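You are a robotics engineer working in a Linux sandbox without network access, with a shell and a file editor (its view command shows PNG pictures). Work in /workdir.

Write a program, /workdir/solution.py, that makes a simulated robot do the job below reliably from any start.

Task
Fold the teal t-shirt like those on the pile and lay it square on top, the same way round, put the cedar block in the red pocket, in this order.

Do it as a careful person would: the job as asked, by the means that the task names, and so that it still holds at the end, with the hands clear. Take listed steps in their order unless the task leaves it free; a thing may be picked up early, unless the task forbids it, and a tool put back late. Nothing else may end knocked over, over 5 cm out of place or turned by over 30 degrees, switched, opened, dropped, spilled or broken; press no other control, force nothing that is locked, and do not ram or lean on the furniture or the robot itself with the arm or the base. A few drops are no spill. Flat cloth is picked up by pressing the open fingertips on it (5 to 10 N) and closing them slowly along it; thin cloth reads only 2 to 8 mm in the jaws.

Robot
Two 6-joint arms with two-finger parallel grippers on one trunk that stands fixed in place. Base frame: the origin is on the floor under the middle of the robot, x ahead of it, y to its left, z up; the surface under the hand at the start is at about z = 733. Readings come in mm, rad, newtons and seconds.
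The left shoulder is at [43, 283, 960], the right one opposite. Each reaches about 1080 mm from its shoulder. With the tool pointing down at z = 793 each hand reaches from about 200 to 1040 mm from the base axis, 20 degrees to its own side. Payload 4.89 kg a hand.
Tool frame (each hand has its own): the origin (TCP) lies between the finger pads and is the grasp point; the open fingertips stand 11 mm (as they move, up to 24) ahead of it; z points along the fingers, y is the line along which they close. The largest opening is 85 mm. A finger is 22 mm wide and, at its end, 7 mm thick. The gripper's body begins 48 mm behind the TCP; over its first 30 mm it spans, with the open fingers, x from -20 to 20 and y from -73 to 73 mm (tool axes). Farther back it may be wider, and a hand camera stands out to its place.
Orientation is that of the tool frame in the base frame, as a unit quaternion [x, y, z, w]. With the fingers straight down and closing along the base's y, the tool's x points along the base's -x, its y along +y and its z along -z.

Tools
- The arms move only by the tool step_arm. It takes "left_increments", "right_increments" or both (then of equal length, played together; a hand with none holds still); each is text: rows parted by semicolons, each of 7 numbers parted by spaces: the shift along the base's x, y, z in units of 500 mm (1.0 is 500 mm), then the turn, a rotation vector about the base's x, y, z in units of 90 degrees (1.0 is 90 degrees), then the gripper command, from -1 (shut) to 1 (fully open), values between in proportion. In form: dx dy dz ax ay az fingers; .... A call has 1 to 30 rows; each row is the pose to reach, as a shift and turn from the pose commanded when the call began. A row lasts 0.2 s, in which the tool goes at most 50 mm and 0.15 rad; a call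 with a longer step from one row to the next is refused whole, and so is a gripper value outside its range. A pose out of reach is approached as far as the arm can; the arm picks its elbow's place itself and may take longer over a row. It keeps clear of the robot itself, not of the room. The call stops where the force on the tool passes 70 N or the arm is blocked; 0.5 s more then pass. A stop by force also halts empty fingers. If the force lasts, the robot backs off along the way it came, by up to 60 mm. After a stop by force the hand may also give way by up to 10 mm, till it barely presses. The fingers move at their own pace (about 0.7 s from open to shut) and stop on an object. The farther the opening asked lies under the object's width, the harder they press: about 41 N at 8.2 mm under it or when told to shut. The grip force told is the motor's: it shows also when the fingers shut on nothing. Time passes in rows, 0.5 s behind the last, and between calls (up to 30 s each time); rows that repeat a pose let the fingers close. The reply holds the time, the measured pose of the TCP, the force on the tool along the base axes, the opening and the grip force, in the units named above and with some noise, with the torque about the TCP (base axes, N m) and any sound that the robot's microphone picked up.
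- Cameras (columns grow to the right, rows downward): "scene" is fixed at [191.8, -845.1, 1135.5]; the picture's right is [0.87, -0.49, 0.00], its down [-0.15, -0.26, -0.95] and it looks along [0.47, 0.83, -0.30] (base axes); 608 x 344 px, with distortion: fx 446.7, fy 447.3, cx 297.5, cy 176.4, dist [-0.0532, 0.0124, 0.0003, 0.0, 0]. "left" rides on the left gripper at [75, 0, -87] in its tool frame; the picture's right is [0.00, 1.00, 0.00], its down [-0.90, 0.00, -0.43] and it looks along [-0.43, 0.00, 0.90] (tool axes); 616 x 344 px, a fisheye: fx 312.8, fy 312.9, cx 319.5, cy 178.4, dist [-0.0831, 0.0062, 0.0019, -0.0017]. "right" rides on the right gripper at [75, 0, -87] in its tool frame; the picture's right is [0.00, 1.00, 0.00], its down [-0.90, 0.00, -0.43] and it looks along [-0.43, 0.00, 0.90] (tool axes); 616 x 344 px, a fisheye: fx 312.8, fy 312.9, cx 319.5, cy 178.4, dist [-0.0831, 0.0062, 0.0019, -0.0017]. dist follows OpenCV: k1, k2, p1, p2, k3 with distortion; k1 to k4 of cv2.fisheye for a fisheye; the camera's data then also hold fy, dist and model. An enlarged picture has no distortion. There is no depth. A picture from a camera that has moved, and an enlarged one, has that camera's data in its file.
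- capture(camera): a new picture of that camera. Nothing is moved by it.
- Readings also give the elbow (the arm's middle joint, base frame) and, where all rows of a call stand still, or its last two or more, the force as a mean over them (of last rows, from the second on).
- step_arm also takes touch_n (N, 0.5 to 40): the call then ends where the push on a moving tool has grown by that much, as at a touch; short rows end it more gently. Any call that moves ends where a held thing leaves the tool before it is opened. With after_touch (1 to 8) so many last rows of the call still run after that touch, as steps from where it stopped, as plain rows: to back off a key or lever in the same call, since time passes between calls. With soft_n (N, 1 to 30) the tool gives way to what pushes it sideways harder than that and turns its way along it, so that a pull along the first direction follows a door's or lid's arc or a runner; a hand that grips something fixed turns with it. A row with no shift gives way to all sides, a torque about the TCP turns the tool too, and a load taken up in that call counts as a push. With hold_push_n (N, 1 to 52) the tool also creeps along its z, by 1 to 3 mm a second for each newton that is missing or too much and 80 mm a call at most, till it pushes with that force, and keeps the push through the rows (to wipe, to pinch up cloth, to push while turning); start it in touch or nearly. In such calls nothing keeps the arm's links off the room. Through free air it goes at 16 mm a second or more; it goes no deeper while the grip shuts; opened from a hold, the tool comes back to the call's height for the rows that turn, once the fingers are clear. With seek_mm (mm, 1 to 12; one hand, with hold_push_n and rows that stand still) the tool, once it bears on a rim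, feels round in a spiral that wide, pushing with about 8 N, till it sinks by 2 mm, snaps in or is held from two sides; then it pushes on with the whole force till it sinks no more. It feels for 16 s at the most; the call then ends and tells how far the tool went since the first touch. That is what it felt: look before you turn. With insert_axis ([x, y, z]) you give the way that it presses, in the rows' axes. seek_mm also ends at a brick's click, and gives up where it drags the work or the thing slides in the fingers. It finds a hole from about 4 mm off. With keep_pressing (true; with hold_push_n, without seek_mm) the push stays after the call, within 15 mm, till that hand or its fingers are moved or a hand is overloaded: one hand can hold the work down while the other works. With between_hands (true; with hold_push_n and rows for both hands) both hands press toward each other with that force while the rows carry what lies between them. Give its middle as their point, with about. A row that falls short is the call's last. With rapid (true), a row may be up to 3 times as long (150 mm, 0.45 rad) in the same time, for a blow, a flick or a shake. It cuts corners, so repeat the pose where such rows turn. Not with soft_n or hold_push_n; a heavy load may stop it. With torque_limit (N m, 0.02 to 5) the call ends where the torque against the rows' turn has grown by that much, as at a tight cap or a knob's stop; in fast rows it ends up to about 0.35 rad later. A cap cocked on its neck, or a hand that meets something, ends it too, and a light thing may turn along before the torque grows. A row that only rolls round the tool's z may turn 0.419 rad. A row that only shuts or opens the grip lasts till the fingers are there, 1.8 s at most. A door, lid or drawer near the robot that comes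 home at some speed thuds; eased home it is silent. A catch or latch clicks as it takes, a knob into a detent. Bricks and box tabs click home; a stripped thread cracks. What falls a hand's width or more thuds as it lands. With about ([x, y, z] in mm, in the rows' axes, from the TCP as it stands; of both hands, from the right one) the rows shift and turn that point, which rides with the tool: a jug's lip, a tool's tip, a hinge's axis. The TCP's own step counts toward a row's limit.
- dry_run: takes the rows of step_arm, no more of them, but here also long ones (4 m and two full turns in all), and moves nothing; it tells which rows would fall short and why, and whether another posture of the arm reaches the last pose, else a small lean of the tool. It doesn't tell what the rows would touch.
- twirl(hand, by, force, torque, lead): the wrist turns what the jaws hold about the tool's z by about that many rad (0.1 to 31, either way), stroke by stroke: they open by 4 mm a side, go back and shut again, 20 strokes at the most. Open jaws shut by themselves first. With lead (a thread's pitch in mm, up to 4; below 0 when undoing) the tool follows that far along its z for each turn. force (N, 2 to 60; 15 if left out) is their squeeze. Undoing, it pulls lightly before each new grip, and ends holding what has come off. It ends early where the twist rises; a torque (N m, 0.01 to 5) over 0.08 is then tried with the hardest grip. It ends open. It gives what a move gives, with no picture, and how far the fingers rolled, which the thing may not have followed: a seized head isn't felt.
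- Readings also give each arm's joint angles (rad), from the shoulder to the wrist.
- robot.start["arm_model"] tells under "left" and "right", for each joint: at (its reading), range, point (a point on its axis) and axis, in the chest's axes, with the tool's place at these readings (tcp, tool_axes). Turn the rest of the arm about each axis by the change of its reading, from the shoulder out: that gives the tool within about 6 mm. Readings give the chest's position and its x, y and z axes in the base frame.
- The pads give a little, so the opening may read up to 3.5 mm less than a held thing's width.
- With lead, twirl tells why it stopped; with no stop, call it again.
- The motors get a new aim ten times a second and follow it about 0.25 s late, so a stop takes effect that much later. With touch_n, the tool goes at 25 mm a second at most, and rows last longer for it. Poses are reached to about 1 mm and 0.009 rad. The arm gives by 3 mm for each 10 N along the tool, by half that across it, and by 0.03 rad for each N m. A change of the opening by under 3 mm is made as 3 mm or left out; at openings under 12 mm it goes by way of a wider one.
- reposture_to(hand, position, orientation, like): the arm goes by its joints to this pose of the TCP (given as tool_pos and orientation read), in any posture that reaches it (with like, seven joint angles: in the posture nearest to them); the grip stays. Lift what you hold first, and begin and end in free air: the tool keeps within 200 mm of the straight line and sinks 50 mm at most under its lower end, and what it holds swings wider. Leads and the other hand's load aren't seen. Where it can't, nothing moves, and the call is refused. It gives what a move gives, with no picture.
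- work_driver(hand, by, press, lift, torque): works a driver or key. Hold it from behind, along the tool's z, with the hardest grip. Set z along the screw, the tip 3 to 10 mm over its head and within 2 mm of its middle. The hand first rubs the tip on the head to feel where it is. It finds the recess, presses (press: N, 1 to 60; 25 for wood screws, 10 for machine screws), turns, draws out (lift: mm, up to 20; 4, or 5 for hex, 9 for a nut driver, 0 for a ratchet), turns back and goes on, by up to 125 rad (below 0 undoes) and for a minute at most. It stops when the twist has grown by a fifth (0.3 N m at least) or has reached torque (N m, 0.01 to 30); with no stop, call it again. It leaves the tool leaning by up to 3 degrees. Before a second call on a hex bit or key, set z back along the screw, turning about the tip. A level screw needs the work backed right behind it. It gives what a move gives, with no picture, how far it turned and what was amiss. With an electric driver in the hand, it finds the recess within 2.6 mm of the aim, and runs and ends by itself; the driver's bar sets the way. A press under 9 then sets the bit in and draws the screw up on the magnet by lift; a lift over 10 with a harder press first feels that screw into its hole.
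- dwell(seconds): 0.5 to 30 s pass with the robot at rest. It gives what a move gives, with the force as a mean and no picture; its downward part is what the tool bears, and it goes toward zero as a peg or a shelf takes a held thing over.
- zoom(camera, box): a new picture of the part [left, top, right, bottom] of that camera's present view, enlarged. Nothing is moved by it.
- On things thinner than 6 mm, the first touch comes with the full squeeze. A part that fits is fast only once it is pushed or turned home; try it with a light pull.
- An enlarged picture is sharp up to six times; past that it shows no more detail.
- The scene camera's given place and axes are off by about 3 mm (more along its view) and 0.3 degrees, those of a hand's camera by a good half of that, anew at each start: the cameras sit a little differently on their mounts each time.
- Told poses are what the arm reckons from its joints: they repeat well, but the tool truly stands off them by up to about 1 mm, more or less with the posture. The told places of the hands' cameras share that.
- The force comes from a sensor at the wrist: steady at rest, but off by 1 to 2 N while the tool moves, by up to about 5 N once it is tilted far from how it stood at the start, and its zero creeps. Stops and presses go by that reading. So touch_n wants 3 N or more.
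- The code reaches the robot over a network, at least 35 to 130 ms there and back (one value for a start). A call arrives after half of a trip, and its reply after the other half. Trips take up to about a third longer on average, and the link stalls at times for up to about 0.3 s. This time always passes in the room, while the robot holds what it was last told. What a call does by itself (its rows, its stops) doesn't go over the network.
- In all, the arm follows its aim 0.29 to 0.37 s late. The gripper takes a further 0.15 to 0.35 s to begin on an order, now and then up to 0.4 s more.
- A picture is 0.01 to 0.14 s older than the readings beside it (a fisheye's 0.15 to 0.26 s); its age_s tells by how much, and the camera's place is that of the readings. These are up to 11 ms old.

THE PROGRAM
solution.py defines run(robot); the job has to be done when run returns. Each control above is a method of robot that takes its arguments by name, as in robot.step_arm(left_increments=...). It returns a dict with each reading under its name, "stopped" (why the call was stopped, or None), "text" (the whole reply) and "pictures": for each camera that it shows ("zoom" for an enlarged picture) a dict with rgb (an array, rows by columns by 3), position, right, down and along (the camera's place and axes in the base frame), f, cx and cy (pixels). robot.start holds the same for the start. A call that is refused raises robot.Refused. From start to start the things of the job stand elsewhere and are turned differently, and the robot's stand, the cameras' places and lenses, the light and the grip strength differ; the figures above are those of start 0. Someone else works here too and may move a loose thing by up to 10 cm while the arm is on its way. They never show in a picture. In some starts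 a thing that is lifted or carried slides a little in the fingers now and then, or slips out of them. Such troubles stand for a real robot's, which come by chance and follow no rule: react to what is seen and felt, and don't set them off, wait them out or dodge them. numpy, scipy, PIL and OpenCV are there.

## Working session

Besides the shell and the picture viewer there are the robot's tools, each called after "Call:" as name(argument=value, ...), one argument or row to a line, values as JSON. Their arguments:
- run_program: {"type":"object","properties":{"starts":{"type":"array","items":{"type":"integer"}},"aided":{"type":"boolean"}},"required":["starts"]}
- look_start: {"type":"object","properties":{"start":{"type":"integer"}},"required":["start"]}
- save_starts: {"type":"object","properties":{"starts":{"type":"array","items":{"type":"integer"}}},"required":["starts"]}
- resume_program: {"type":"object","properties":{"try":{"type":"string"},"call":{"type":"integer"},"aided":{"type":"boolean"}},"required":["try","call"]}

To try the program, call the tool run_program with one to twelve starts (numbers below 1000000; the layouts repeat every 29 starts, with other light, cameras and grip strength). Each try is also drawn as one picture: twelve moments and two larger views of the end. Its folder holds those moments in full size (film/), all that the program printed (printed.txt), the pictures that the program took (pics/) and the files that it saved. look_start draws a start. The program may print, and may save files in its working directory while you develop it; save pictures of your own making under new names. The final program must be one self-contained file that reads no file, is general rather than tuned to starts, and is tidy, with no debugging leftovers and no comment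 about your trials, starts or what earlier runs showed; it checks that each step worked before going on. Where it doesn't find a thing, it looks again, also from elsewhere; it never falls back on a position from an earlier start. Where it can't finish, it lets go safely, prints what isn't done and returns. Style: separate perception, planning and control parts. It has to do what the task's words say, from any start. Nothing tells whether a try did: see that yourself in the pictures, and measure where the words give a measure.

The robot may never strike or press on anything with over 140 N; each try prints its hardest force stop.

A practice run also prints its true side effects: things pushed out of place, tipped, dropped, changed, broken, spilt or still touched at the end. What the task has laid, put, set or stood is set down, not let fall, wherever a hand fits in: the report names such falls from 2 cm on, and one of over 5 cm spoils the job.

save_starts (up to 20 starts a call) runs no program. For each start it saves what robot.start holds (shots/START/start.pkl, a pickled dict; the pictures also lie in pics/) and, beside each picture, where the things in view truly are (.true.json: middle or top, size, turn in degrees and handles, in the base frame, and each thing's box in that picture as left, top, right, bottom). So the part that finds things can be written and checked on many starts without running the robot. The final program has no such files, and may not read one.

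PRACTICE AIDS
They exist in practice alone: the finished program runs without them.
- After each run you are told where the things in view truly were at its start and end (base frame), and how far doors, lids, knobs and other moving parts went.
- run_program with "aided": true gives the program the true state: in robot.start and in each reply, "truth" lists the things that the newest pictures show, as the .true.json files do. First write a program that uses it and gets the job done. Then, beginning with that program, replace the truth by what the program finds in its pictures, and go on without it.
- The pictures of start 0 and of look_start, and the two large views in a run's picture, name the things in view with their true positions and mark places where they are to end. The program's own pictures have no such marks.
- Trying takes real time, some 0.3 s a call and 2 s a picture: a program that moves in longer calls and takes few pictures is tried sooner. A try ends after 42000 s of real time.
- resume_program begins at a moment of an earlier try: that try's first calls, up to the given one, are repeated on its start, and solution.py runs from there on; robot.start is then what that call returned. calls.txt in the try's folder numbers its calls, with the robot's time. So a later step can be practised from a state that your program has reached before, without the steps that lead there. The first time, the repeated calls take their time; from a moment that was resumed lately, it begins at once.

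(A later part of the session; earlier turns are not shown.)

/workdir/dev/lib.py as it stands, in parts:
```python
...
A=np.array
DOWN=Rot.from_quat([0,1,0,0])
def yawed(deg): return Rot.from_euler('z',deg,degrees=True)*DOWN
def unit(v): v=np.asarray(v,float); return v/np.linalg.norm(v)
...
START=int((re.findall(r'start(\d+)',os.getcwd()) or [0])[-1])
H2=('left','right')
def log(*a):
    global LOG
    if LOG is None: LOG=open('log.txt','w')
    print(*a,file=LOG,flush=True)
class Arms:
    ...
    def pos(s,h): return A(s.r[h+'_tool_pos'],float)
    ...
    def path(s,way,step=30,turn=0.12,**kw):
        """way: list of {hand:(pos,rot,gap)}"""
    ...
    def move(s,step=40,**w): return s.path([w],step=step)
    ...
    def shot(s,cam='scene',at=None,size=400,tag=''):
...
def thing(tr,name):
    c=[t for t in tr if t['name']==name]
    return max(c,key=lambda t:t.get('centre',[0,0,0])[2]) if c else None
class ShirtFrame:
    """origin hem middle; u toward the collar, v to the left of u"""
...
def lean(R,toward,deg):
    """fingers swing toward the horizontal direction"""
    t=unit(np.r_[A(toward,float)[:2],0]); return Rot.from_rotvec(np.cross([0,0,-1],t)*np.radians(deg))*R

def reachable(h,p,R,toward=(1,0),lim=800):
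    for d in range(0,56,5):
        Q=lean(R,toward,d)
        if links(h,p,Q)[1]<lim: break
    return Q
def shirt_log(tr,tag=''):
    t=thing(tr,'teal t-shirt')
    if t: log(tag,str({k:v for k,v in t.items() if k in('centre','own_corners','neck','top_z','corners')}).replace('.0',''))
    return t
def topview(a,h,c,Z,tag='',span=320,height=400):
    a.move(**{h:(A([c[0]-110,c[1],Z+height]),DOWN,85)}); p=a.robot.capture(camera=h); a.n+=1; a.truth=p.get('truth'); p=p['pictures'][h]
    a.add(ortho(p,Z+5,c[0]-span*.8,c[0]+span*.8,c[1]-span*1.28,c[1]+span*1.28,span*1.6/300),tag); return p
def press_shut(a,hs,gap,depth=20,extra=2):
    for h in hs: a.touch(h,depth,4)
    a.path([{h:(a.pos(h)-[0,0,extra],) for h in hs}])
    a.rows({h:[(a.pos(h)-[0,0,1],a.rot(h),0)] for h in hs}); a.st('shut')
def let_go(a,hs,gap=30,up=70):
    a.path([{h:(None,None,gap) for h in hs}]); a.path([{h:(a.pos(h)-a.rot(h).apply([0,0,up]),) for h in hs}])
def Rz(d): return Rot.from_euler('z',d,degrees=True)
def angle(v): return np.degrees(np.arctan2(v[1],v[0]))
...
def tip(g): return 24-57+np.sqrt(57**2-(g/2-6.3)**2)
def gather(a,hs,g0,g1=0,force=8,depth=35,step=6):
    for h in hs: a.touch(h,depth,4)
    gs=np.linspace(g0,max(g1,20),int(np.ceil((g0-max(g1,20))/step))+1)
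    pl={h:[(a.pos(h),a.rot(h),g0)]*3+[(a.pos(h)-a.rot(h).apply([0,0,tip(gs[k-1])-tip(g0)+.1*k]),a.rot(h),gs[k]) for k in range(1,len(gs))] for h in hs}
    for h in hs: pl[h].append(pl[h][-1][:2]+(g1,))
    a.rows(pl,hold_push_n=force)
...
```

Call:
run_program(
  starts=[11,40,69,98,127,156,185,214],
  aided=true,
)

```text
start 11: the program ran to its end; ended at 122 s after 52 calls; force stops 0; side effects: none; picture: runs/010_start11/film.png
truly, at the start (base frame, mm): teal t-shirt middle [728.0, 108.0, 740.0], its own corners (two of the hem, then the upper outer ends) [[959.0, -59.0, 739.0], [960.0, 274.0, 740.0], [614.0, 361.0, 740.0], [613.0, -144.0, 740.0]], the middle of its top edge [525.0, 109.0, 739.0], 100% lying open; cedar block middle [813.0, -212.0, 751.0], turned 177.0 degrees; red pocket top [500.0, 484.0, 742.0], turned -92.0 degrees; folded teal t-shirt middle [674.0, 515.0, 771.0]; folded teal t-shirt middle [668.0, 521.0, 751.0]; keeping tray middle [635.0, 520.0, 745.0], turned -92.0 degrees; sleeved postcard middle [880.0, 475.0, 738.0], turned 93.0 degrees; lot ticket middle [876.0, 645.0, 738.0], turned -90.0 degrees; library seal press lever middle [794.0, 823.0, 870.0], turned to -0.0 degrees (shut 0.0, open 26.0)
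truly, at the end (base frame, mm): teal t-shirt middle [659.0, 508.0, 795.0], its own corners (two of the hem, then the upper outer ends) [[754.0, 533.0, 786.0], [720.0, 465.0, 778.0], [703.0, 525.0, 810.0], [753.0, 515.0, 791.0]], the middle of its top edge [755.0, 510.0, 798.0], 19% lying open; cedar block middle [813.0, -212.0, 751.0], turned 177.0 degrees; red pocket top [500.0, 484.0, 742.0], turned -92.0 degrees; shallow basket middle [620.0, -298.0, 762.0], turned -89.0 degrees; folded teal t-shirt middle [674.0, 514.0, 768.0]; keeping tray middle [635.0, 520.0, 745.0], turned -92.0 degrees; folded teal t-shirt middle [668.0, 521.0, 750.0]; library seal press lever middle [794.0, 823.0, 870.0], turned to -0.0 degrees (shut 0.0, open 26.0); numbering press knob middle [846.0, -326.0, 813.0], turned to -0.0 degrees (shut 0.0, open 18.0)
truly, parts that move: library seal press lever turns from 0 (shut) to 26 (open) degrees: -0 at the start, -0 to -0 on the way, -0 at the end; postal scale tare key slides from 0 (shut) to 3 (open) mm: -0 at the start, -0 to -0 on the way, -0 at the end; postage printer print key slides from 0 (shut) to 3 (open) mm: -0 at the start, -0 to -0 on the way, -0 at the end; desk right top drawer slides from 0 (shut) to 360 (open) mm: 0 at the start, 0 to 0 on the way, 0 at the end; numbering press knob turns from 0 (shut) to 18 (open) degrees: -0 at the start, -0 to -0 on the way, -0 at the end; desk right second drawer slides from 0 (shut) to 360 (open) mm: 0 at the start, 0 to 0 on the way, 0 at the end; library seal press seal die slides from 0 (shut) to 16 (open) mm: -0 at the start, -0 to -0 on the way, -0 at the end

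start 40: the program ran to its end; ended at 121 s after 52 calls; force stops 0; side effects: none; picture: runs/010_start40/film.png
truly, at the start (base frame, mm): teal t-shirt middle [728.0, 108.0, 740.0], its own corners (two of the hem, then the upper outer ends) [[959.0, -59.0, 739.0], [960.0, 274.0, 740.0], [614.0, 361.0, 740.0], [612.0, -144.0, 740.0]], the middle of its top edge [525.0, 109.0, 739.0], 100% lying open; cedar block middle [813.0, -212.0, 751.0], turned 177.0 degrees; red pocket top [500.0, 484.0, 742.0], turned -92.0 degrees; shallow basket middle [620.0, -298.0, 762.0], turned -89.0 degrees; folded teal t-shirt middle [674.0, 515.0, 771.0]; keeping tray middle [635.0, 520.0, 745.0], turned -92.0 degrees; folded teal t-shirt middle [668.0, 521.0, 751.0]; numbering press knob middle [846.0, -326.0, 813.0], turned to -0.0 degrees (shut 0.0, open 18.0); numbering press middle [850.0, -326.0, 780.0], turned -88.0 degrees; desk right top drawer middle [647.0, -165.0, 584.0], slid to 0.0 (shut 0.0, open 360.0); sleeved postcard middle [880.0, 475.0, 738.0], turned 93.0 degrees
truly, at the end (base frame, mm): teal t-shirt middle [667.0, 513.0, 799.0], its own corners (two of the hem, then the upper outer ends) [[739.0, 562.0, 783.0], [687.0, 482.0, 777.0], [706.0, 495.0, 784.0], [744.0, 555.0, 786.0]], the middle of its top edge [704.0, 505.0, 779.0], 23% lying open; cedar block middle [813.0, -212.0, 751.0], turned 177.0 degrees; red pocket top [500.0, 484.0, 742.0], turned -92.0 degrees; shallow basket middle [620.0, -298.0, 762.0], turned -89.0 degrees; folded teal t-shirt middle [674.0, 515.0, 770.0]; keeping tray middle [635.0, 520.0, 745.0], turned -92.0 degrees; folded teal t-shirt middle [668.0, 521.0, 751.0]; library seal press lever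 middle [794.0, 823.0, 870.0], turned to -0.0 degrees (shut 0.0, open 26.0); numbering press knob middle [846.0, -326.0, 813.0], turned to -0.0 degrees (shut 0.0, open 18.0)
truly, parts that move: numbering press knob turns from 0 (shut) to 18 (open) degrees: -0 at the start, -0 to -0 on the way, -0 at the end; desk right top drawer slides from 0 (shut) to 360 (open) mm: 0 at the start, 0 to 0 on the way, 0 at the end; postal scale tare key slides from 0 (shut) to 3 (open) mm: -0 at the start, -0 to -0 on the way, -0 at the end; postage printer print key slides from 0 (shut) to 3 (open) mm: -0 at the start, -0 to -0 on the way, -0 at the end; desk right second drawer slides from 0 (shut) to 360 (open) mm: 0 at the start, 0 to 0 on the way, 0 at the end; library seal press lever turns from 0 (shut) to 26 (open) degrees: -0 at the start, -0 to -0 on the way, -0 at the end; library seal press seal die slides from 0 (shut) to 16 (open) mm: -0 at the start, -0 to -0 on the way, -0 at the end

start 69: the program ran to its end; ended at 116 s after 52 calls; force stops 0; side effects: none; picture: runs/010_start69/film.png
truly, at the start (base frame, mm): teal t-shirt middle [728.0, 108.0, 740.0], its own corners (two of the hem, then the upper outer ends) [[959.0, -59.0, 739.0], [960.0, 274.0, 740.0], [614.0, 361.0, 740.0], [612.0, -144.0, 740.0]], the middle of its top edge [525.0, 109.0, 739.0], 100% lying open; cedar block middle [813.0, -212.0, 751.0], turned 177.0 degrees; red pocket top [500.0, 484.0, 742.0], turned -92.0 degrees; folded teal t-shirt middle [674.0, 515.0, 771.0]; folded teal t-shirt middle [668.0, 521.0, 751.0]; keeping tray middle [635.0, 520.0, 745.0], turned -92.0 degrees; sleeved postcard middle [880.0, 475.0, 738.0], turned 93.0 degrees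; lot ticket middle [876.0, 645.0, 738.0], turned -90.0 degrees
truly, at the end (base frame, mm): teal t-shirt middle [650.0, 503.0, 792.0], its own corners (two of the hem, then the upper outer ends) [[729.0, 451.0, 789.0], [720.0, 479.0, 792.0], [708.0, 521.0, 817.0], [715.0, 405.0, 763.0]], the middle of its top edge [746.0, 506.0, 792.0], 20% lying open; cedar block middle [813.0, -212.0, 751.0], turned 177.0 degrees; red pocket top [500.0, 484.0, 742.0], turned -92.0 degrees; shallow basket middle [620.0, -298.0, 762.0], turned -89.0 degrees; folded teal t-shirt middle [674.0, 514.0, 768.0]; keeping tray middle [635.0, 520.0, 745.0], turned -92.0 degrees; folded teal t-shirt middle [668.0, 520.0, 750.0]; library seal press lever middle [794.0, 823.0, 870.0], turned to -0.0 degrees (shut 0.0, open 26.0); numbering press knob middle [846.0, -326.0, 813.0], turned to -0.0 degrees (shut 0.0, open 18.0)
truly, parts that move: postal scale tare key slides from 0 (shut) to 3 (open) mm: -0 at the start, -0 to -0 on the way, -0 at the end; postage printer print key slides from 0 (shut) to 3 (open) mm: -0 at the start, -0 to -0 on the way, -0 at the end; desk right top drawer slides from 0 (shut) to 360 (open) mm: 0 at the start, 0 to 0 on the way, 0 at the end; numbering press knob turns from 0 (shut) to 18 (open) degrees: -0 at the start, -0 to -0 on the way, -0 at the end; desk right second drawer slides from 0 (shut) to 360 (open) mm: 0 at the start, 0 to 0 on the way, 0 at the end; library seal press lever turns from 0 (shut) to 26 (open) degrees: -0 at the start, -0 to -0 on the way, -0 at the end; library seal press seal die slides from 0 (shut) to 16 (open) mm: -0 at the start, -0 to -0 on the way, -0 at the end

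start 98: the program ran to its end; ended at 121 s after 52 calls; force stops 0; side effects: none; picture: runs/010_start98/film.png
truly, at the start (base frame, mm): teal t-shirt middle [728.0, 108.0, 740.0], its own corners (two of the hem, then the upper outer ends) [[959.0, -59.0, 739.0], [960.0, 274.0, 740.0], [614.0, 361.0, 740.0], [613.0, -144.0, 740.0]], the middle of its top edge [525.0, 109.0, 739.0], 100% lying open; cedar block middle [813.0, -212.0, 751.0], turned 177.0 degrees; red pocket top [500.0, 484.0, 742.0], turned -92.0 degrees; folded teal t-shirt middle [674.0, 515.0, 771.0]; folded teal t-shirt middle [668.0, 521.0, 751.0]; keeping tray middle [635.0, 520.0, 745.0], turned -92.0 degrees; shallow basket middle [620.0, -298.0, 762.0], turned -89.0 degrees; sleeved postcard middle [880.0, 475.0, 738.0], turned 93.0 degrees; numbering press knob middle [846.0, -326.0, 813.0], turned to -0.0 degrees (shut 0.0, open 18.0)
truly, at the end (base frame, mm): teal t-shirt middle [645.0, 515.0, 794.0], its own corners (two of the hem, then the upper outer ends) [[742.0, 535.0, 787.0], [742.0, 464.0, 791.0], [695.0, 545.0, 801.0], [690.0, 489.0, 794.0]], the middle of its top edge [750.0, 502.0, 785.0], 28% lying open; cedar block middle [813.0, -212.0, 751.0], turned 177.0 degrees; red pocket top [500.0, 484.0, 742.0], turned -92.0 degrees; shallow basket middle [620.0, -298.0, 762.0], turned -89.0 degrees; folded teal t-shirt middle [674.0, 515.0, 770.0]; keeping tray middle [635.0, 520.0, 745.0], turned -92.0 degrees; folded teal t-shirt middle [668.0, 521.0, 751.0]; library seal press lever middle [794.0, 823.0, 870.0], turned to -0.0 degrees (shut 0.0, open 26.0); numbering press knob middle [846.0, -326.0, 813.0], turned to -0.0 degrees (shut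 0.0, open 18.0)
truly, parts that move: numbering press knob turns from 0 (shut) to 18 (open) degrees: -0 at the start, -0 to -0 on the way, -0 at the end; postal scale tare key slides from 0 (shut) to 3 (open) mm: -0 at the start, -0 to -0 on the way, -0 at the end; postage printer print key slides from 0 (shut) to 3 (open) mm: -0 at the start, -0 to -0 on the way, -0 at the end; desk right top drawer slides from 0 (shut) to 360 (open) mm: 0 at the start, 0 to 0 on the way, 0 at the end; desk right second drawer slides from 0 (shut) to 360 (open) mm: 0 at the start, 0 to 0 on the way, 0 at the end; library seal press lever turns from 0 (shut) to 26 (open) degrees: -0 at the start, -0 to -0 on the way, -0 at the end; library seal press seal die slides from 0 (shut) to 16 (open) mm: -0 at the start, -0 to -0 on the way, -0 at the end; sleeve heat sealer bar turns from 0 (shut) to 24 (open) degrees: -0 at the start, -0 to -0 on the way, -0 at the end

start 127: the program ran to its end; ended at 116 s after 52 calls; force stops 0; side effects: none; picture: runs/010_start127/film.png
truly, at the start (base frame, mm): teal t-shirt middle [728.0, 108.0, 740.0], its own corners (two of the hem, then the upper outer ends) [[959.0, -59.0, 739.0], [960.0, 274.0, 740.0], [614.0, 361.0, 740.0], [612.0, -144.0, 740.0]], the middle of its top edge [525.0, 109.0, 739.0], 100% lying open; cedar block middle [813.0, -212.0, 751.0], turned 177.0 degrees; red pocket top [500.0, 484.0, 742.0], turned -92.0 degrees; shallow basket middle [620.0, -298.0, 762.0], turned -89.0 degrees; numbering press knob middle [846.0, -326.0, 813.0], turned to -0.0 degrees (shut 0.0, open 18.0); folded teal t-shirt middle [674.0, 515.0, 771.0]; keeping tray middle [635.0, 520.0, 745.0], turned -92.0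 degrees; folded teal t-shirt middle [668.0, 521.0, 751.0]
truly, at the end (base frame, mm): teal t-shirt middle [654.0, 492.0, 784.0], its own corners (two of the hem, then the upper outer ends) [[744.0, 575.0, 792.0], [733.0, 383.0, 739.0], [697.0, 298.0, 740.0], [708.0, 484.0, 787.0]], the middle of its top edge [768.0, 532.0, 783.0], 38% lying open; cedar block middle [813.0, -212.0, 751.0], turned 177.0 degrees; red pocket top [500.0, 484.0, 742.0], turned -92.0 degrees; shallow basket middle [620.0, -298.0, 762.0], turned -89.0 degrees; folded teal t-shirt middle [674.0, 516.0, 770.0]; keeping tray middle [635.0, 520.0, 745.0], turned -92.0 degrees; folded teal t-shirt middle [668.0, 521.0, 751.0]; library seal press lever middle [794.0, 823.0, 870.0], turned to -0.0 degrees (shut 0.0, open 26.0); numbering press knob middle [846.0, -326.0, 813.0], turned to -0.0 degrees (shut 0.0, open 18.0)
truly, parts that move: numbering press knob turns from 0 (shut) to 18 (open) degrees: -0 at the start, -0 to -0 on the way, -0 at the end; postal scale tare key slides from 0 (shut) to 3 (open) mm: -0 at the start, -0 to -0 on the way, -0 at the end; desk right top drawer slides from 0 (shut) to 360 (open) mm: 0 at the start, 0 to 0 on the way, 0 at the end; desk right second drawer slides from 0 (shut) to 360 (open) mm: 0 at the start, 0 to 0 on the way, 0 at the end; library seal press lever turns from 0 (shut) to 26 (open) degrees: -0 at the start, -0 to -0 on the way, -0 at the end; library seal press seal die slides from 0 (shut) to 16 (open) mm: -0 at the start, -0 to -0 on the way, -0 at the end; hole punch lever turns from 0 (shut) to 20 (open) degrees: -0 at the start, -0 to -0 on the way, -0 at the end; hole punch punch pin slides from 0 (shut) to 14 (open) mm: -0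 at the start, -0 to -0 on the way, -0 at the end

start 156: the program ran to its end; ended at 113 s after 51 calls; force stops 0; side effects: none; picture: runs/010_start156/film.png
truly, at the start (base frame, mm): teal t-shirt middle [728.0, 108.0, 740.0], its own corners (two of the hem, then the upper outer ends) [[959.0, -59.0, 739.0], [960.0, 274.0, 740.0], [614.0, 361.0, 740.0], [613.0, -144.0, 740.0]], the middle of its top edge [525.0, 109.0, 739.0], 100% lying open; cedar block middle [813.0, -212.0, 751.0], turned 177.0 degrees; red pocket top [500.0, 484.0, 742.0], turned -92.0 degrees; keeping tray middle [635.0, 520.0, 745.0], turned -92.0 degrees; folded teal t-shirt middle [674.0, 515.0, 771.0]; shallow basket middle [620.0, -298.0, 762.0], turned -89.0 degrees; folded teal t-shirt middle [668.0, 521.0, 751.0]; numbering press knob middle [846.0, -326.0, 813.0], turned to -0.0 degrees (shut 0.0, open 18.0)
truly, at the end (base frame, mm): teal t-shirt middle [648.0, 508.0, 797.0], its own corners (two of the hem, then the upper outer ends) [[729.0, 557.0, 782.0], [709.0, 441.0, 788.0], [702.0, 483.0, 803.0], [709.0, 500.0, 788.0]], the middle of its top edge [766.0, 533.0, 783.0], 27% lying open; cedar block middle [813.0, -212.0, 751.0], turned 177.0 degrees; red pocket top [500.0, 484.0, 742.0], turned -92.0 degrees; shallow basket middle [620.0, -298.0, 762.0], turned -89.0 degrees; folded teal t-shirt middle [673.0, 520.0, 772.0]; keeping tray middle [635.0, 520.0, 745.0], turned -92.0 degrees; folded teal t-shirt middle [668.0, 521.0, 751.0]; library seal press lever middle [794.0, 823.0, 870.0], turned to -0.0 degrees (shut 0.0, open 26.0); numbering press knob middle [846.0, -326.0, 813.0], turned to -0.0 degrees (shut 0.0, open 18.0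)
truly, parts that move: numbering press knob turns from 0 (shut) to 18 (open) degrees: -0 at the start, -0 to -0 on the way, -0 at the end; postal scale tare key slides from 0 (shut) to 3 (open) mm: -0 at the start, -0 to -0 on the way, -0 at the end; postage printer print key slides from 0 (shut) to 3 (open) mm: -0 at the start, -0 to -0 on the way, -0 at the end; desk right top drawer slides from 0 (shut) to 360 (open) mm: 0 at the start, 0 to 0 on the way, 0 at the end; desk right second drawer slides from 0 (shut) to 360 (open) mm: 0 at the start, 0 to 0 on the way, 0 at the end; library seal press lever turns from 0 (shut) to 26 (open) degrees: -0 at the start, -0 to -0 on the way, -0 at the end; library seal press seal die slides from 0 (shut) to 16 (open) mm: -0 at the start, -0 to -0 on the way, -0 at the end; hole punch lever turns from 0 (shut) to 20 (open) degrees: -0 at the start, -0 to -0 on the way, -0 at the end

start 185: the program ran to its end; ended at 120 s after 52 calls; force stops 0; side effects: none; picture: runs/010_start185/film.png
truly, at the start (base frame, mm): teal t-shirt middle [728.0, 108.0, 740.0], its own corners (two of the hem, then the upper outer ends) [[959.0, -59.0, 739.0], [960.0, 274.0, 740.0], [614.0, 361.0, 740.0], [613.0, -144.0, 740.0]], the middle of its top edge [525.0, 109.0, 739.0], 100% lying open; cedar block middle [813.0, -212.0, 751.0], turned 177.0 degrees; red pocket top [500.0, 484.0, 742.0], turned -92.0 degrees; keeping tray middle [635.0, 520.0, 745.0], turned -92.0 degrees; folded teal t-shirt middle [674.0, 515.0, 771.0]; folded teal t-shirt middle [668.0, 521.0, 751.0]; shallow basket middle [620.0, -298.0, 762.0], turned -89.0 degrees
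truly, at the end (base frame, mm): teal t-shirt middle [607.0, 168.0, 750.0], its own corners (two of the hem, then the upper outer ends) [[699.0, 230.0, 740.0], [680.0, 45.0, 755.0], [661.0, 203.0, 748.0], [641.0, 147.0, 742.0]], the middle of its top edge [728.0, 169.0, 739.0], 32% lying open; cedar block middle [813.0, -212.0, 751.0], turned 177.0 degrees; red pocket top [500.0, 484.0, 742.0], turned -92.0 degrees; shallow basket middle [620.0, -298.0, 762.0], turned -89.0 degrees; folded teal t-shirt middle [674.0, 515.0, 771.0]; keeping tray middle [635.0, 520.0, 745.0], turned -92.0 degrees; folded teal t-shirt middle [668.0, 521.0, 751.0]; library seal press lever middle [794.0, 823.0, 870.0], turned to -0.0 degrees (shut 0.0, open 26.0); numbering press knob middle [846.0, -326.0, 813.0], turned to -0.0 degrees (shut 0.0, open 18.0)
truly, parts that move: postal scale tare key slides from 0 (shut) to 3 (open) mm: -0 at the start, -0 to -0 on the way, -0 at the end; desk right top drawer slides from 0 (shut) to 360 (open) mm: 0 at the start, 0 to 0 on the way, 0 at the end; numbering press knob turns from 0 (shut) to 18 (open) degrees: -0 at the start, -0 to -0 on the way, -0 at the end; desk right second drawer slides from 0 (shut) to 360 (open) mm: 0 at the start, 0 to 0 on the way, 0 at the end; library seal press lever turns from 0 (shut) to 26 (open) degrees: -0 at the start, -0 to -0 on the way, -0 at the end; library seal press seal die slides from 0 (shut) to 16 (open) mm: -0 at the start, -0 to -0 on the way, -0 at the end; sleeve heat sealer bar turns from 0 (shut) to 24 (open) degrees: -0 at the start, -0 to -0 on the way, -0 at the end; coin counting bank zero key slides from 0 (shut) to 3 (open) mm: -0 at the start, -0 to -0 on the way, -0 at the end

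start 214: the program ran to its end; ended at 118 s after 52 calls; force stops 0; side effects: none; picture: runs/010_start214/film.png
truly, at the start (base frame, mm): teal t-shirt middle [728.0, 108.0, 740.0], its own corners (two of the hem, then the upper outer ends) [[959.0, -59.0, 739.0], [960.0, 274.0, 740.0], [614.0, 361.0, 740.0], [612.0, -144.0, 740.0]], the middle of its top edge [525.0, 109.0, 739.0], 100% lying open; cedar block middle [813.0, -212.0, 751.0], turned 177.0 degrees; red pocket top [500.0, 484.0, 742.0], turned -92.0 degrees; folded teal t-shirt middle [674.0, 515.0, 771.0]; shallow basket middle [620.0, -298.0, 762.0], turned -89.0 degrees; folded teal t-shirt middle [668.0, 521.0, 751.0]; keeping tray middle [635.0, 520.0, 745.0], turned -92.0 degrees; numbering press knob middle [846.0, -326.0, 813.0], turned to -0.0 degrees (shut 0.0, open 18.0)
truly, at the end (base frame, mm): teal t-shirt middle [664.0, 517.0, 802.0], its own corners (two of the hem, then the upper outer ends) [[699.0, 554.0, 780.0], [715.0, 417.0, 780.0], [693.0, 498.0, 787.0], [685.0, 513.0, 792.0]], the middle of its top edge [710.0, 525.0, 779.0], 19% lying open; cedar block middle [813.0, -212.0, 751.0], turned 177.0 degrees; red pocket top [500.0, 484.0, 742.0], turned -92.0 degrees; shallow basket middle [620.0, -298.0, 762.0], turned -89.0 degrees; folded teal t-shirt middle [674.0, 515.0, 770.0]; keeping tray middle [635.0, 520.0, 745.0], turned -92.0 degrees; folded teal t-shirt middle [668.0, 521.0, 751.0]; library seal press lever middle [794.0, 823.0, 870.0], turned to -0.0 degrees (shut 0.0, open 26.0); numbering press knob middle [846.0, -326.0, 813.0], turned to -0.0 degrees (shut 0.0, open 18.0)
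truly, parts that move: numbering press knob turns from 0 (shut) to 18 (open) degrees: -0 at the start, -0 to -0 on the way, -0 at the end; postal scale tare key slides from 0 (shut) to 3 (open) mm: -0 at the start, -0 to -0 on the way, -0 at the end; postage printer print key slides from 0 (shut) to 3 (open) mm: -0 at the start, -0 to -0 on the way, -0 at the end; desk right top drawer slides from 0 (shut) to 360 (open) mm: 0 at the start, 0 to 0 on the way, 0 at the end; desk right second drawer slides from 0 (shut) to 360 (open) mm: 0 at the start, 0 to 0 on the way, 0 at the end; library seal press lever turns from 0 (shut) to 26 (open) degrees: -0 at the start, -0 to -0 on the way, -0 at the end; library seal press seal die slides from 0 (shut) to 16 (open) mm: -0 at the start, -0 to -0 on the way, -0 at the end
```

```bash
cd /workdir && python3 dev/show.py 2,3,5,6,7,8 '^(4|3|grip|half|STOP|laid|var)'
```

```text
## 010_start11
var across 84 40 40
half t69.6 w820 c29 | 514 95 766.5 Fz8.4 g3.1/45 | 645 96 766.2 Fz8.3 g4.5/84
STOP short 15 "left hand out of reach approached as far as the arm can row 3 (row 3 the arm would meet the robots body; short by 15.0 mm and 0.0 rad)"
3 centre 591 175 751 corners 693 64 753 670 314 746 498 251 759 492 85 749 top_z 778 own_corners 687 271 741 650 65 761 636 179 748 691 222 739 neck 703 159 739
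grip t101.9 w1361 c41 | 599 167 768.0 Fz8.9 g8.4/85 | 480 -199 1037.4 Fz-0.5 g36.1/0
laid t111.1 w1790 c45 | 662 514 809.2 Fz3.0 g8.4/85 | 480 -199 1037.3 Fz-0.2 g36.1/0 stopped in row 6 (left hand) the force on the too
4 centre 659 508 795 corners 760 432 785 775 544 798 577 574 791 567 471 792 top_z 842 own_corners 754 533 786 720 465 778 703 525 810 753 515 791 neck 755 510 798
## 010_start40
var along 84 30 40
half t67.2 w958 c29 | 512 98 767.2 Fz7.9 g4.3/6 | 643 99 766.2 Fz8.6 g2.9/26
STOP short 14 "left hand out of reach approached as far as the arm can row 3 (row 3 the arm would meet the robots body; short by 13.0 mm and 0.0 rad)"
3 centre 602 167 751 corners 551 26 758 680 35 754 674 313 747 506 252 752 top_z 778 own_corners 697 258 746 665 72 739 668 154 744 698 245 744 neck 707 160 739
grip t100.3 w1375 c41 | 604 168 767.0 Fz8.4 g9.5/25 | 479 -200 1037.4 Fz-0.1 g36.4/0
laid t109.5 w1692 c45 | 663 514 808.7 Fz2.3 g9.2/23 | 479 -200 1037.3 Fz-0.2 g36.4/0 stopped in row 6 (left hand) the force on the too
4 centre 667 513 799 corners 751 421 786 743 614 781 593 588 795 581 438 803 top_z 832 own_corners 739 562 783 687 482 777 706 495 784 744 555 786 neck 704 505 779
## 010_start69
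var across 58 40 20
half t67.2 w928 c29 | 515 98 767.7 Fz8.0 g3.1/29 | 646 98 766.0 Fz7.9 g5.1/29
3 centre 589 175 750 corners 689 50 770 675 321 753 496 259 751 491 75 747 top_z 779 own_corners 655 324 739 661 99 743 654 168 743 678 251 739 neck 708 150 739
grip t98.2 w1378 c41 | 603 168 767.8 Fz9.5 g6.5/65 | 479 -200 1037.2 Fz-0.3 g36.0/0
laid t107.3 w1681 c45 | 662 513 808.4 Fz3.7 g6.5/64 | 479 -200 1037.1 Fz-0.2 g36.0/0 stopped in row 6 (left hand) the force on the too
4 centre 650 503 792 corners 557 462 795 715 405 763 762 572 794 541 547 810 top_z 836 own_corners 729 451 789 720 479 792 708 521 817 715 405 763 neck 746 506 792
## 010_start98
var fold 56 30 20
half t66.4 w1036 c29 | 516 95 767.9 Fz6.8 g4.4/81 | 647 96 766.0 Fz8.5 g5.1/54
3 centre 597 174 751 corners 496 82 763 694 71 767 696 279 755 506 268 761 top_z 776 own_corners 700 219 746 696 101 748 643 210 754 643 146 743 neck 710 170 743
grip t100.1 w1719 c41 | 520 169 766.9 Fz7.7 g4.8/82 | 479 -200 1037.8 Fz-0.3 g35.9/0
laid t112.7 w2020 c45 | 568 514 812.6 Fz0.2 g4.8/81 | 479 -200 1037.8 Fz-0.2 g35.9/0
4 centre 645 515 794 corners 730 403 810 744 620 797 555 607 791 539 440 787 top_z 817 own_corners 742 535 787 742 464 791 695 545 801 690 489 794 neck 750 502 785
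## 010_start127
var side 56 40 40
half t66.5 w955 c29 | 514 95 767.6 Fz9.3 g6.8/18 | 646 96 765.7 Fz7.7 g7.6/15
STOP short 15 "left hand out of reach approached as far as the arm can row 3 (row 3 the arm would meet the robots body; short by 15.0 mm and 0.0 rad)"
3 centre 593 170 751 corners 494 85 754 699 72 758 695 275 755 493 251 748 top_z 774 own_corners 686 233 742 665 104 742 662 195 756 642 135 749 neck 708 177 739
grip t98.0 w1486 c41 | 604 236 769.7 Fz9.9 g12.0/24 | 480 -199 1037.0 Fz0.7 g36.0/0
laid t108.6 w1846 c45 | 662 590 812.3 Fz-0.2 g10.8/20 | 480 -199 1036.9 Fz0.9 g36.0/0
4 centre 654 492 784 corners 605 337 748 697 298 740 749 619 790 558 595 792 top_z 820 own_corners 744 575 792 733 383 739 697 298 740 708 484 787 neck 768 532 783
## 010_start156
var drag 56 30 40
half t66.1 w918 c29 | 511 98 768.3 Fz9.9 g4.3/59 | 642 99 764.3 Fz8.4 g3.5/28
STOP short 16 "left hand out of reach approached as far as the arm can row 3 (row 3 the arm would meet the robots body; short by 15.0 mm and 0.0 rad)"
3 centre 593 186 755 corners 494 82 739 701 89 747 681 302 755 503 256 762 top_z 784 own_corners 672 283 740 657 133 742 647 178 760 648 169 744 neck 710 199 739
grip t97.1 w1459 c41 | 605 237 771.3 Fz8.4 g12.7/46 | 479 -199 1036.8 Fz0.6 g35.9/0
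laid t105.0 w1742 c44 | 663 592 811.9 Fz0.9 g11.6/40 | 479 -199 1036.7 Fz1.1 g35.9/0
4 centre 648 508 797 corners 564 408 799 755 423 778 765 587 790 560 583 793 top_z 835 own_corners 729 557 782 709 441 788 702 483 803 709 500 788 neck 766 533 783
## 010_start185
var open 56 40 20
half t66.3 w966 c29 | 521 94 767.1 Fz9.3 g6.0/29 | 652 96 766.4 Fz9.0 g6.0/58
3 centre 586 169 751 corners 489 86 765 695 75 751 693 273 754 491 264 752 top_z 777 own_corners 680 230 740 658 43 756 640 204 748 620 147 742 neck 706 168 739
grip t99.7 w1531 c41 | 679 169 766.3 Fz8.5 g0.0/47 | 479 -200 1037.1 Fz0.3 g36.0/0
STOP stopped in row 4 (left hand) the held thing left the tool; the commanded pose is now the measured one
laid t110.2 w1566 c45 | 748 514 812.1 Fz0.2 g0.0/48 | 479 -200 1037.0 Fz0.0 g36.0/0
4 centre 607 168 750 corners 512 84 766 718 76 751 712 274 748 511 262 753 top_z 776 own_corners 699 230 740 680 45 755 661 203 748 641 147 742 neck 728 169 739
## 010_start214
var along 58 30 20
half t66.3 w1064 c29 | 515 96 767.6 Fz7.0 g5.0/58 | 646 97 765.8 Fz7.9 g3.3/59
3 centre 597 160 750 corners 507 65 746 682 39 749 689 275 743 498 254 751 top_z 773 own_corners 700 229 744 655 45 743 677 141 742 647 163 742 neck 710 174 739
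grip t98.8 w1579 c41 | 606 168 768.8 Fz8.4 g8.2/59 | 479 -200 1037.4 Fz-0.2 g36.0/0
laid t107.6 w1892 c45 | 662 514 814.5 Fz2.8 g8.2/58 | 479 -199 1037.3 Fz-0.3 g36.0/0 stopped in row 5 (left hand) the force on the too
4 centre 664 517 802 corners 724 418 786 726 603 787 615 609 785 578 457 790 top_z 850 own_corners 699 554 780 715 417 780 693 498 787 685 513 792 neck 710 525 779
```

View /workdir/dev/v.jpg

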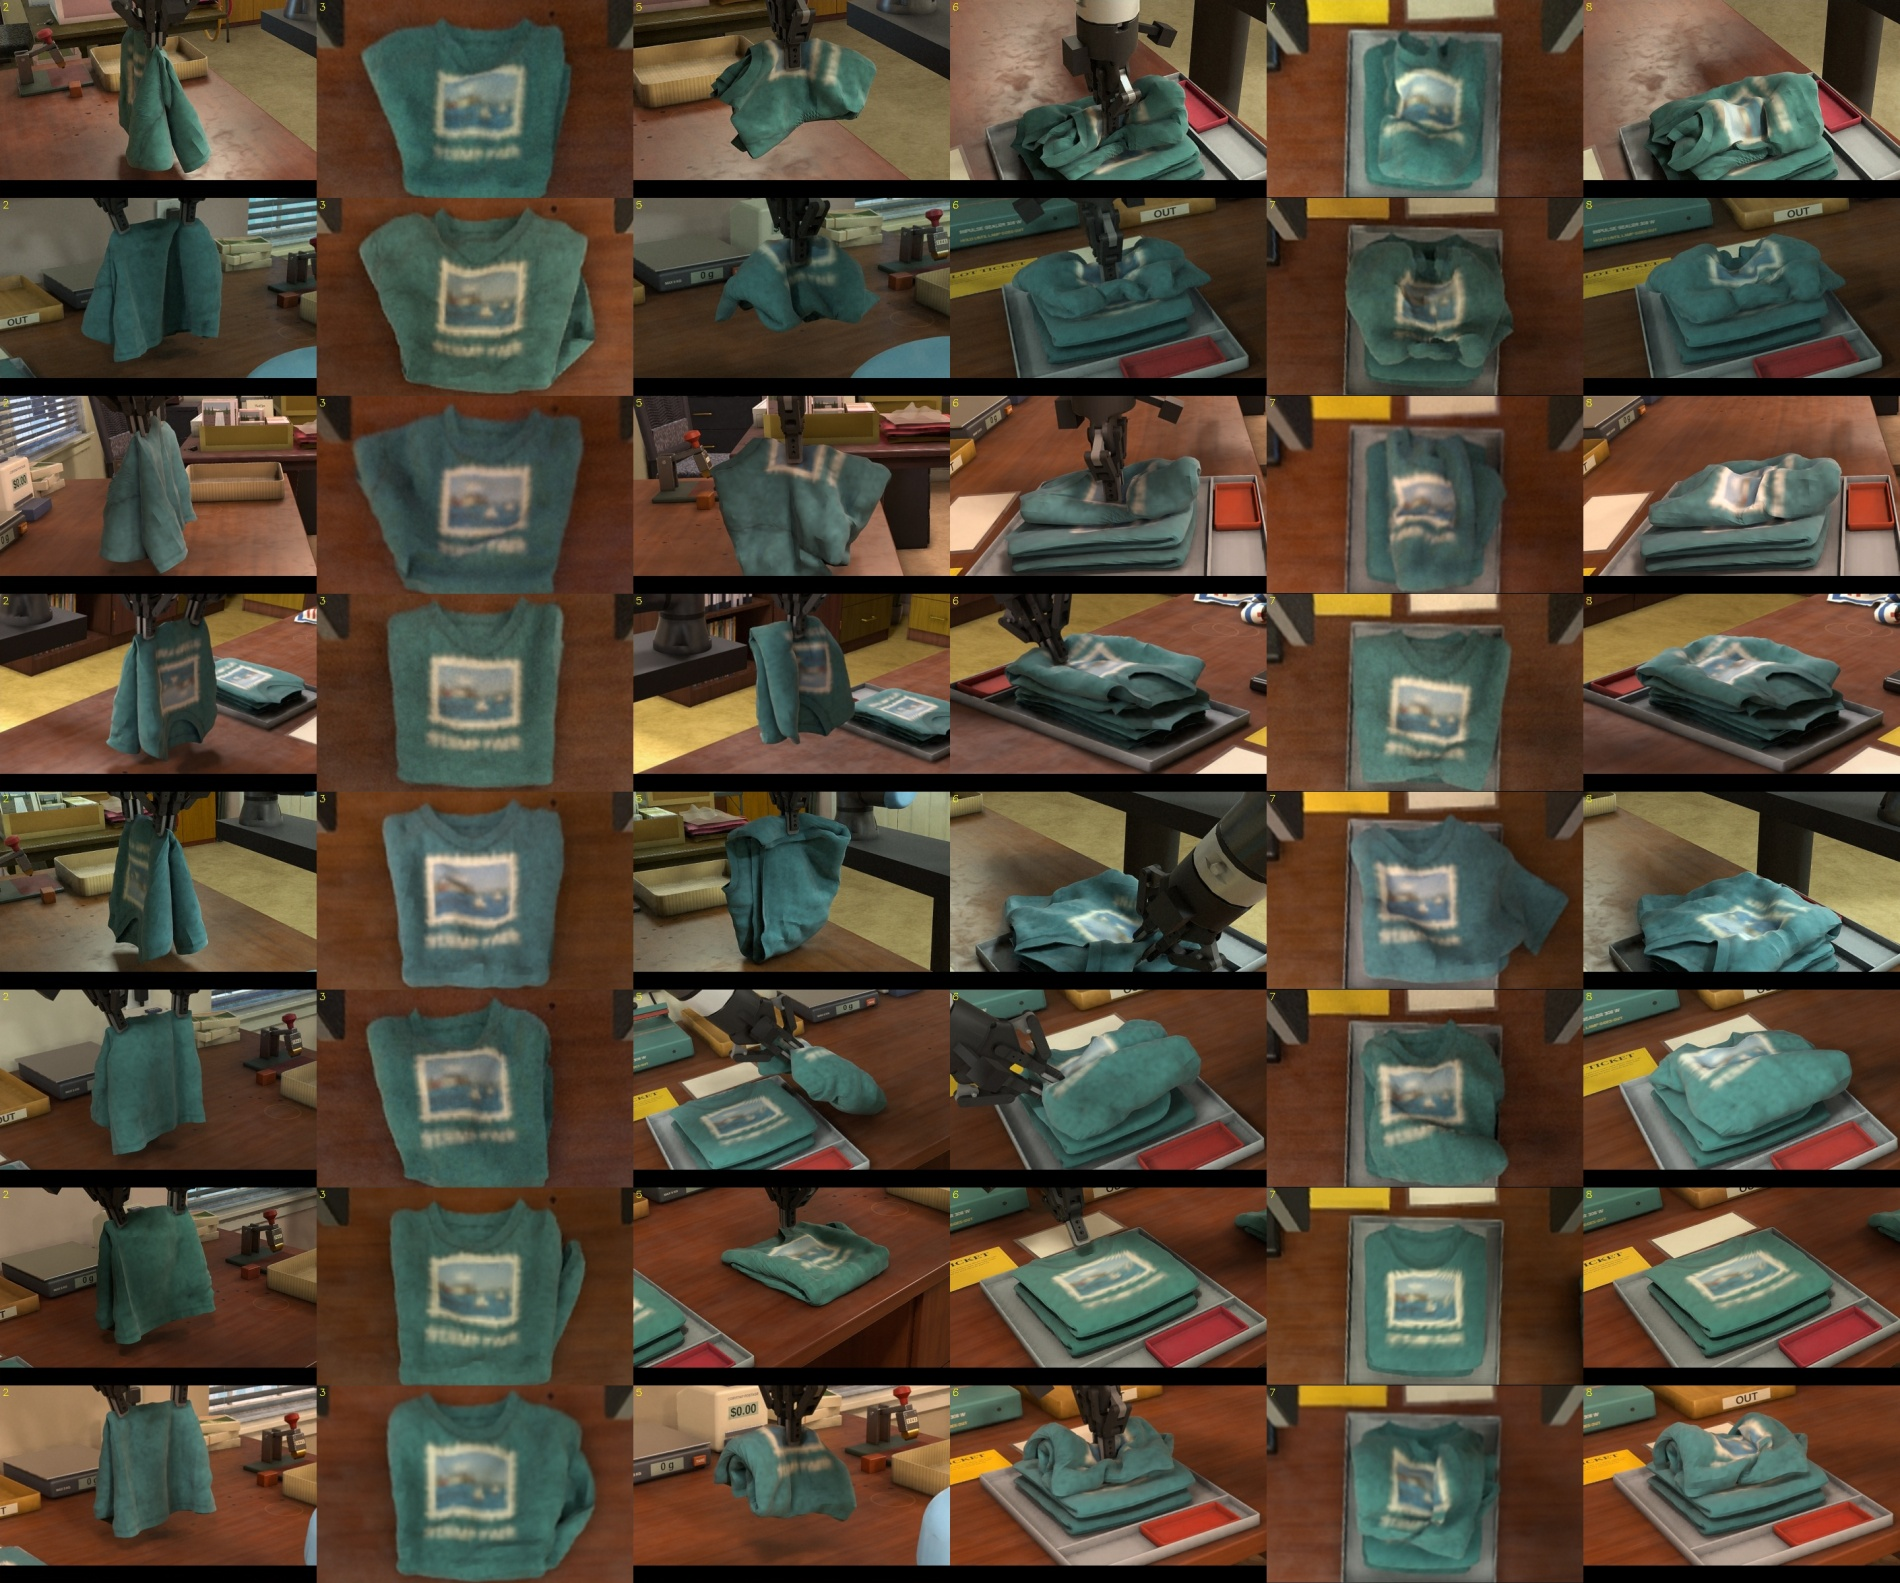

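```bash
cd /workdir && cp solution.py dev/exp_B2.py
python3 - <<'E'
import cv2,numpy as np,glob
t=[cv2.imread(f)[:300,:480] for f in sorted(glob.glob('/workdir/runs/007_*/sheet0.jpg'))[:6]]
cv2.imwrite('/workdir/dev/v.jpg',np.vstack([np.hstack(t[:3]),np.hstack(t[3:])]))
E
grep -h '^[12] ' runs/007_start11/log.txt runs/007_start40/log.txt | tr -d "[]{}',:"
```

```text
1 centre 731 116 742 corners 609 -119 739 852 -111 746 850 306 745 512 224 740 top_z 758 own_corners 783 -106 745 609 -119 739 512 224 740 702 238 745 neck 761 313 739
2 centre 755 113 745 corners 842 -113 746 836 304 745 677 312 744 669 -117 742 top_z 774 own_corners 773 -108 745 715 -115 755 784 215 755 701 230 756 neck 747 310 739
1 centre 730 115 742 corners 608 -118 739 851 -111 742 849 306 746 512 222 741 top_z 757 own_corners 784 -111 745 608 -118 739 512 222 741 699 236 747 neck 760 313 739
2 centre 698 106 744 corners 776 -125 743 790 294 746 614 299 745 612 -121 751 top_z 773 own_corners 709 -122 746 665 -114 754 735 208 764 640 226 750 neck 701 303 739
```

View /workdir/dev/v.jpg

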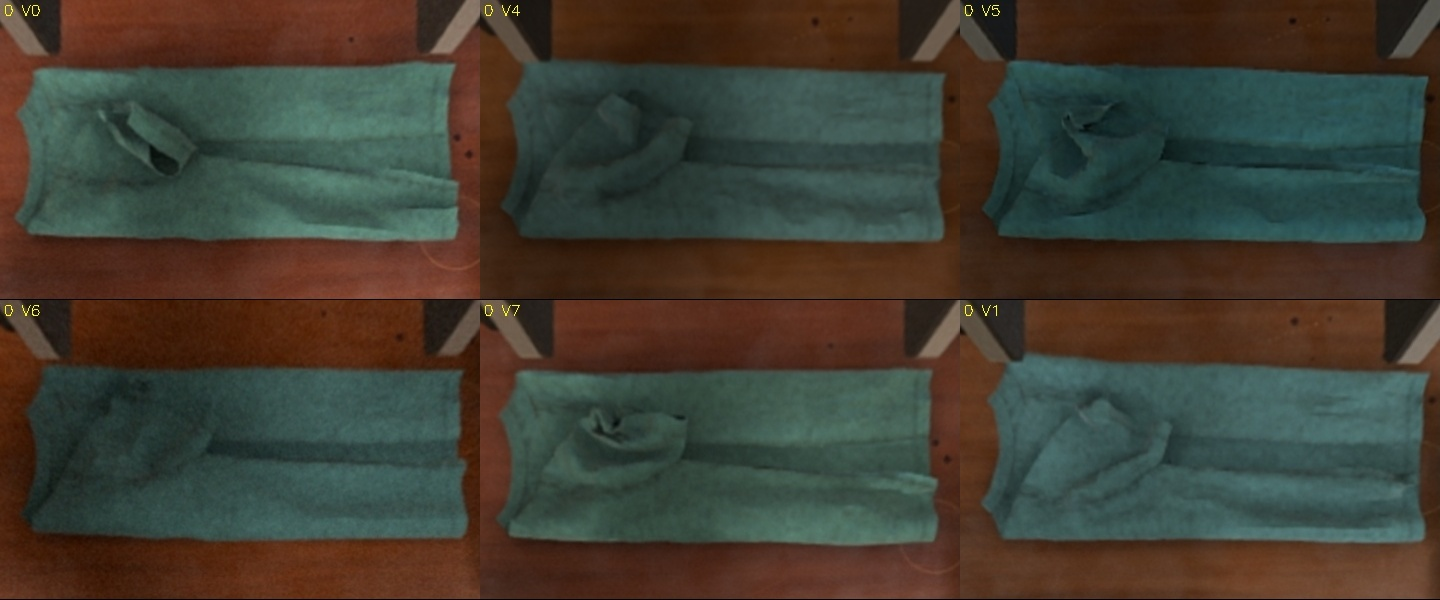

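```bash
cd /workdir && cat > solution.py <<'E'
import sys; sys.path.insert(0,'/workdir/dev')
from lib import *
def run(robot):
    V=START//29%6
    FV,G,ins,LL,EI,RL=[(102,56,22,35,12,0),(102,70,22,55,12,25),(102,40,14,55,8,25),(102,84,32,55,8,0),(96,56,22,55,16,25),(96,70,28,35,10,0)][V]
    log('var',FV,G,ins,LL,EI,RL)
    a=Arms(robot); tr=robot.start['truth']; T=thing(tr,'teal t-shirt'); S=ShirtFrame(T); Z=thing(tr,'cedar block')['foot_top_z'][0]
    pile=thing(tr,'folded teal t-shirt'); a.st=lambda *x:None
    def st(t): log('g',t,*['%.1f/%.0f'%(a.r[h+'_finger_gap'],a.r[h+'_grasp_force']) for h in H2])
    C=S(225,0,Z+100); E=C[0]-280; yc=C[1]; gap=30; W=2*FV-24
    P={'left':S(420,FV,Z+34),'right':S(18,FV,Z+34)}
    R={h:reachable(h,P[h],DOWN) for h in P}
    a.path([{h:(P[h]+[0,0,100],R[h],gap) for h in P},{h:(P[h],) for h in P}],step=45)
    press_shut(a,H2,gap)
    p0={h:a.pos(h) for h in P}; mid=(p0['left']+p0['right'])/2; half=(p0['left']-p0['right'])/2; half[2]=0; half*=1+4/400
    def both(m,ang,ln=0):
        Q=Rz(ang); o={}
        for h,sg in(('left',1),('right',-1)):
            p=A(m,float)+sg*Q.apply(half); o[h]=(p,reachable(h,p,Q*DOWN))
        return o
    x0=E-20; y0=yc-30
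    a.path([both(mid+[0,5,60],0),both(mid+[-30,60,200],0),both([mid[0]-60,yc,Z+24+330],-20),both([(mid[0]+x0)/2-30,yc,Z+24+375],-55),both([x0,y0,Z+24+375],-90)],step=35)
    a.path([both([x0+60,y0,Z+24+335],-90),both([x0+220,y0,Z+24+175],-90),both([E+350,y0,Z+24+40],-90),both([E+390,y0,Z+24+10],-90)],step=25)
    let_go(a,H2); xf=E+390+13
    # ---- second side
    r=robot.capture(camera='scene'); T=shirt_log(r['truth'],'1')
    oc=A(T['own_corners']); hem=min(oc[:2],key=lambda p:p[0]); tp=min(oc[2:],key=lambda p:p[0])
    P={'left':A([tp[0]+EI+6,tp[1]-12,Z+34]),'right':A([hem[0]+EI,hem[1]+18,Z+34])}
    a.path([{h:(P[h]+[0,0,70],yawed(-90),gap) for h in P},{h:(P[h],) for h in P}],step=45)
    press_shut(a,H2,gap); st('side'); drag=150
    D={h:xf-P[h][0] for h in P}; xf-=drag
    p={h:a.pos(h) for h in P}
    for h in P: p[h][0]=xf-D[h]+12
    way=[{h:(p[h]+[0,0,8],) for h in P}]
    for f in np.linspace(0,1,7)[1:]:
        w={}; Q=lean(yawed(-90),[-1,0],RL*f)
        for h in P:
            xe=xf-W+(D[h]-W-10-14); L=xe-p[h][0]
            w[h]=(A([p[h][0]+L*(1-np.cos(np.pi*f))/2,p[h][1],Z+2+0.36*L*np.sin(np.pi*f)+f*(16 if h=='left' else 10)])-Q.apply([0,0,23]),Q)
        way.append(w)
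    a.path(way,step=25); a.path([{h:(None,None,24) for h in P}]); a.path([{h:(a.pos(h)+[38,0,0],) for h in P},{h:(a.pos(h)+[45,0,70],) for h in P}],step=20)
    Cs=A([xf-W/2,y0,Z])
    a.move(left=([550,yc+330,Z+250],DOWN)); topview(a,'right',Cs,Z,f'V{V}',span=190,height=330); T=shirt_log(a.truth,'2')
    # ---- half fold
    cs=A(T['corners']); hc=cs[np.argsort(cs[:,1])[:2]]; hc=hc[np.argsort(hc[:,0])]; yn=T['neck'][1]
    R={'left':lean(DOWN,[-1,0],3),'right':lean(DOWN,[1,0],22)}
    P={'left':A([hc[1,0]-26,hc[1,1]+EI+2,Z]),'right':A([hc[0,0]+26,hc[0,1]+EI+2,Z])}
    def tipat(p,Q,g=None): return (p-Q.apply([0,0,23]),Q,g)
    a.path([{'right':tipat(P['right']+[-30,0,100],R['right'],34)},{h:tipat(P[h]+[0,0,70],R[h],34) for h in P},{h:tipat(P[h]+[0,0,22],R[h]) for h in P}],step=45)
    press_shut(a,H2,34,30,2); st('hem')
    way=[]
    for f in np.linspace(0,1,9)[1:]:
        w={}
        for h in P:
            L=yn-8-EI-14-P[h][1]
            w[h]=tipat(P[h]+[0,L*(1-np.cos(np.pi*f))/2,5+0.36*L*np.sin(np.pi*f)+f*18],lean(R[h],[0,-1],RL*f*.6))
        way.append(w)
    a.path(way,step=25); a.path([{h:(None,None,26) for h in P}]); a.path([{h:(a.pos(h)+[0,38,0],) for h in P},{h:(a.pos(h)+[0,40,70],) for h in P}],step=20)
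    Cs=A([xf-W/2,yn-100,Z])
    a.move(right=([480,-200,Z+250],DOWN)); topview(a,'left',Cs,Z+15,span=150,height=300); T=shirt_log(a.truth,'3'); a.shot(at=Cs,size=200)
    # ---- transfer
    pc=A(pile['corners'])[:,:2]; far=pc[np.argsort(pc[:,0])[2:]]; d=far[0]-far[1]; u=unit([abs(d[1]),-d[0]*np.sign(d[1])]); ctr=far.mean(0)-100*u; zt=pile['top_z']
    cs=A(T['corners']); nose=cs[np.argsort(cs[:,1])[:2],:2].mean(0); n=A([0,1.]); g=nose+n*ins; h='left'; Lq=215-(G/2+ins)/2
    a.path([{h:(np.r_[g,Z+150],DOWN,G)},{h:(np.r_[g,Z+30+tip(G)],)}],step=45)
    gather(a,[h],G,0,9,35); st('nose'); p=a.pos(h); R1=yawed(90+angle(u)); g2=ctr-u*(108-(G/2+ins)/2*.8)
    a.path([{h:(p+[*(n*15),50],)},{h:(p+[*(n*70),140],)},{h:(np.r_[g+n*Lq*.8,zt+Lq+55],)}],step=25)
    a.path([{h:(np.r_[g2+u*(Lq+5),zt+Lq+45],R1)}],step=25); way=[]
    a.shot(at=a.pos(h)-[0,0,130],size=250)
    for f in (0,.15,.35,.6,.85,1):
        xx=Lq*(1-f); zz=.6*Lq*(1-f)+.4*Lq*np.sqrt(1-f*f); Q=lean(R1,u,LL*min(1,f*1.3))
        way.append({h:tipat(np.r_[g2+u*xx,zt+zz+6+10*f],Q)})
    a.path(way,step=15); a.shot(at=np.r_[ctr,zt],size=200); let_go(a,[h],28)
    a.move(left=(None,DOWN)); topview(a,'left',np.r_[ctr+[10,0],Z],zt+15,span=150,height=300); shirt_log(a.truth,'4'); a.shot(at=np.r_[ctr,zt],size=200)
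E
```

```text
(no output)
```

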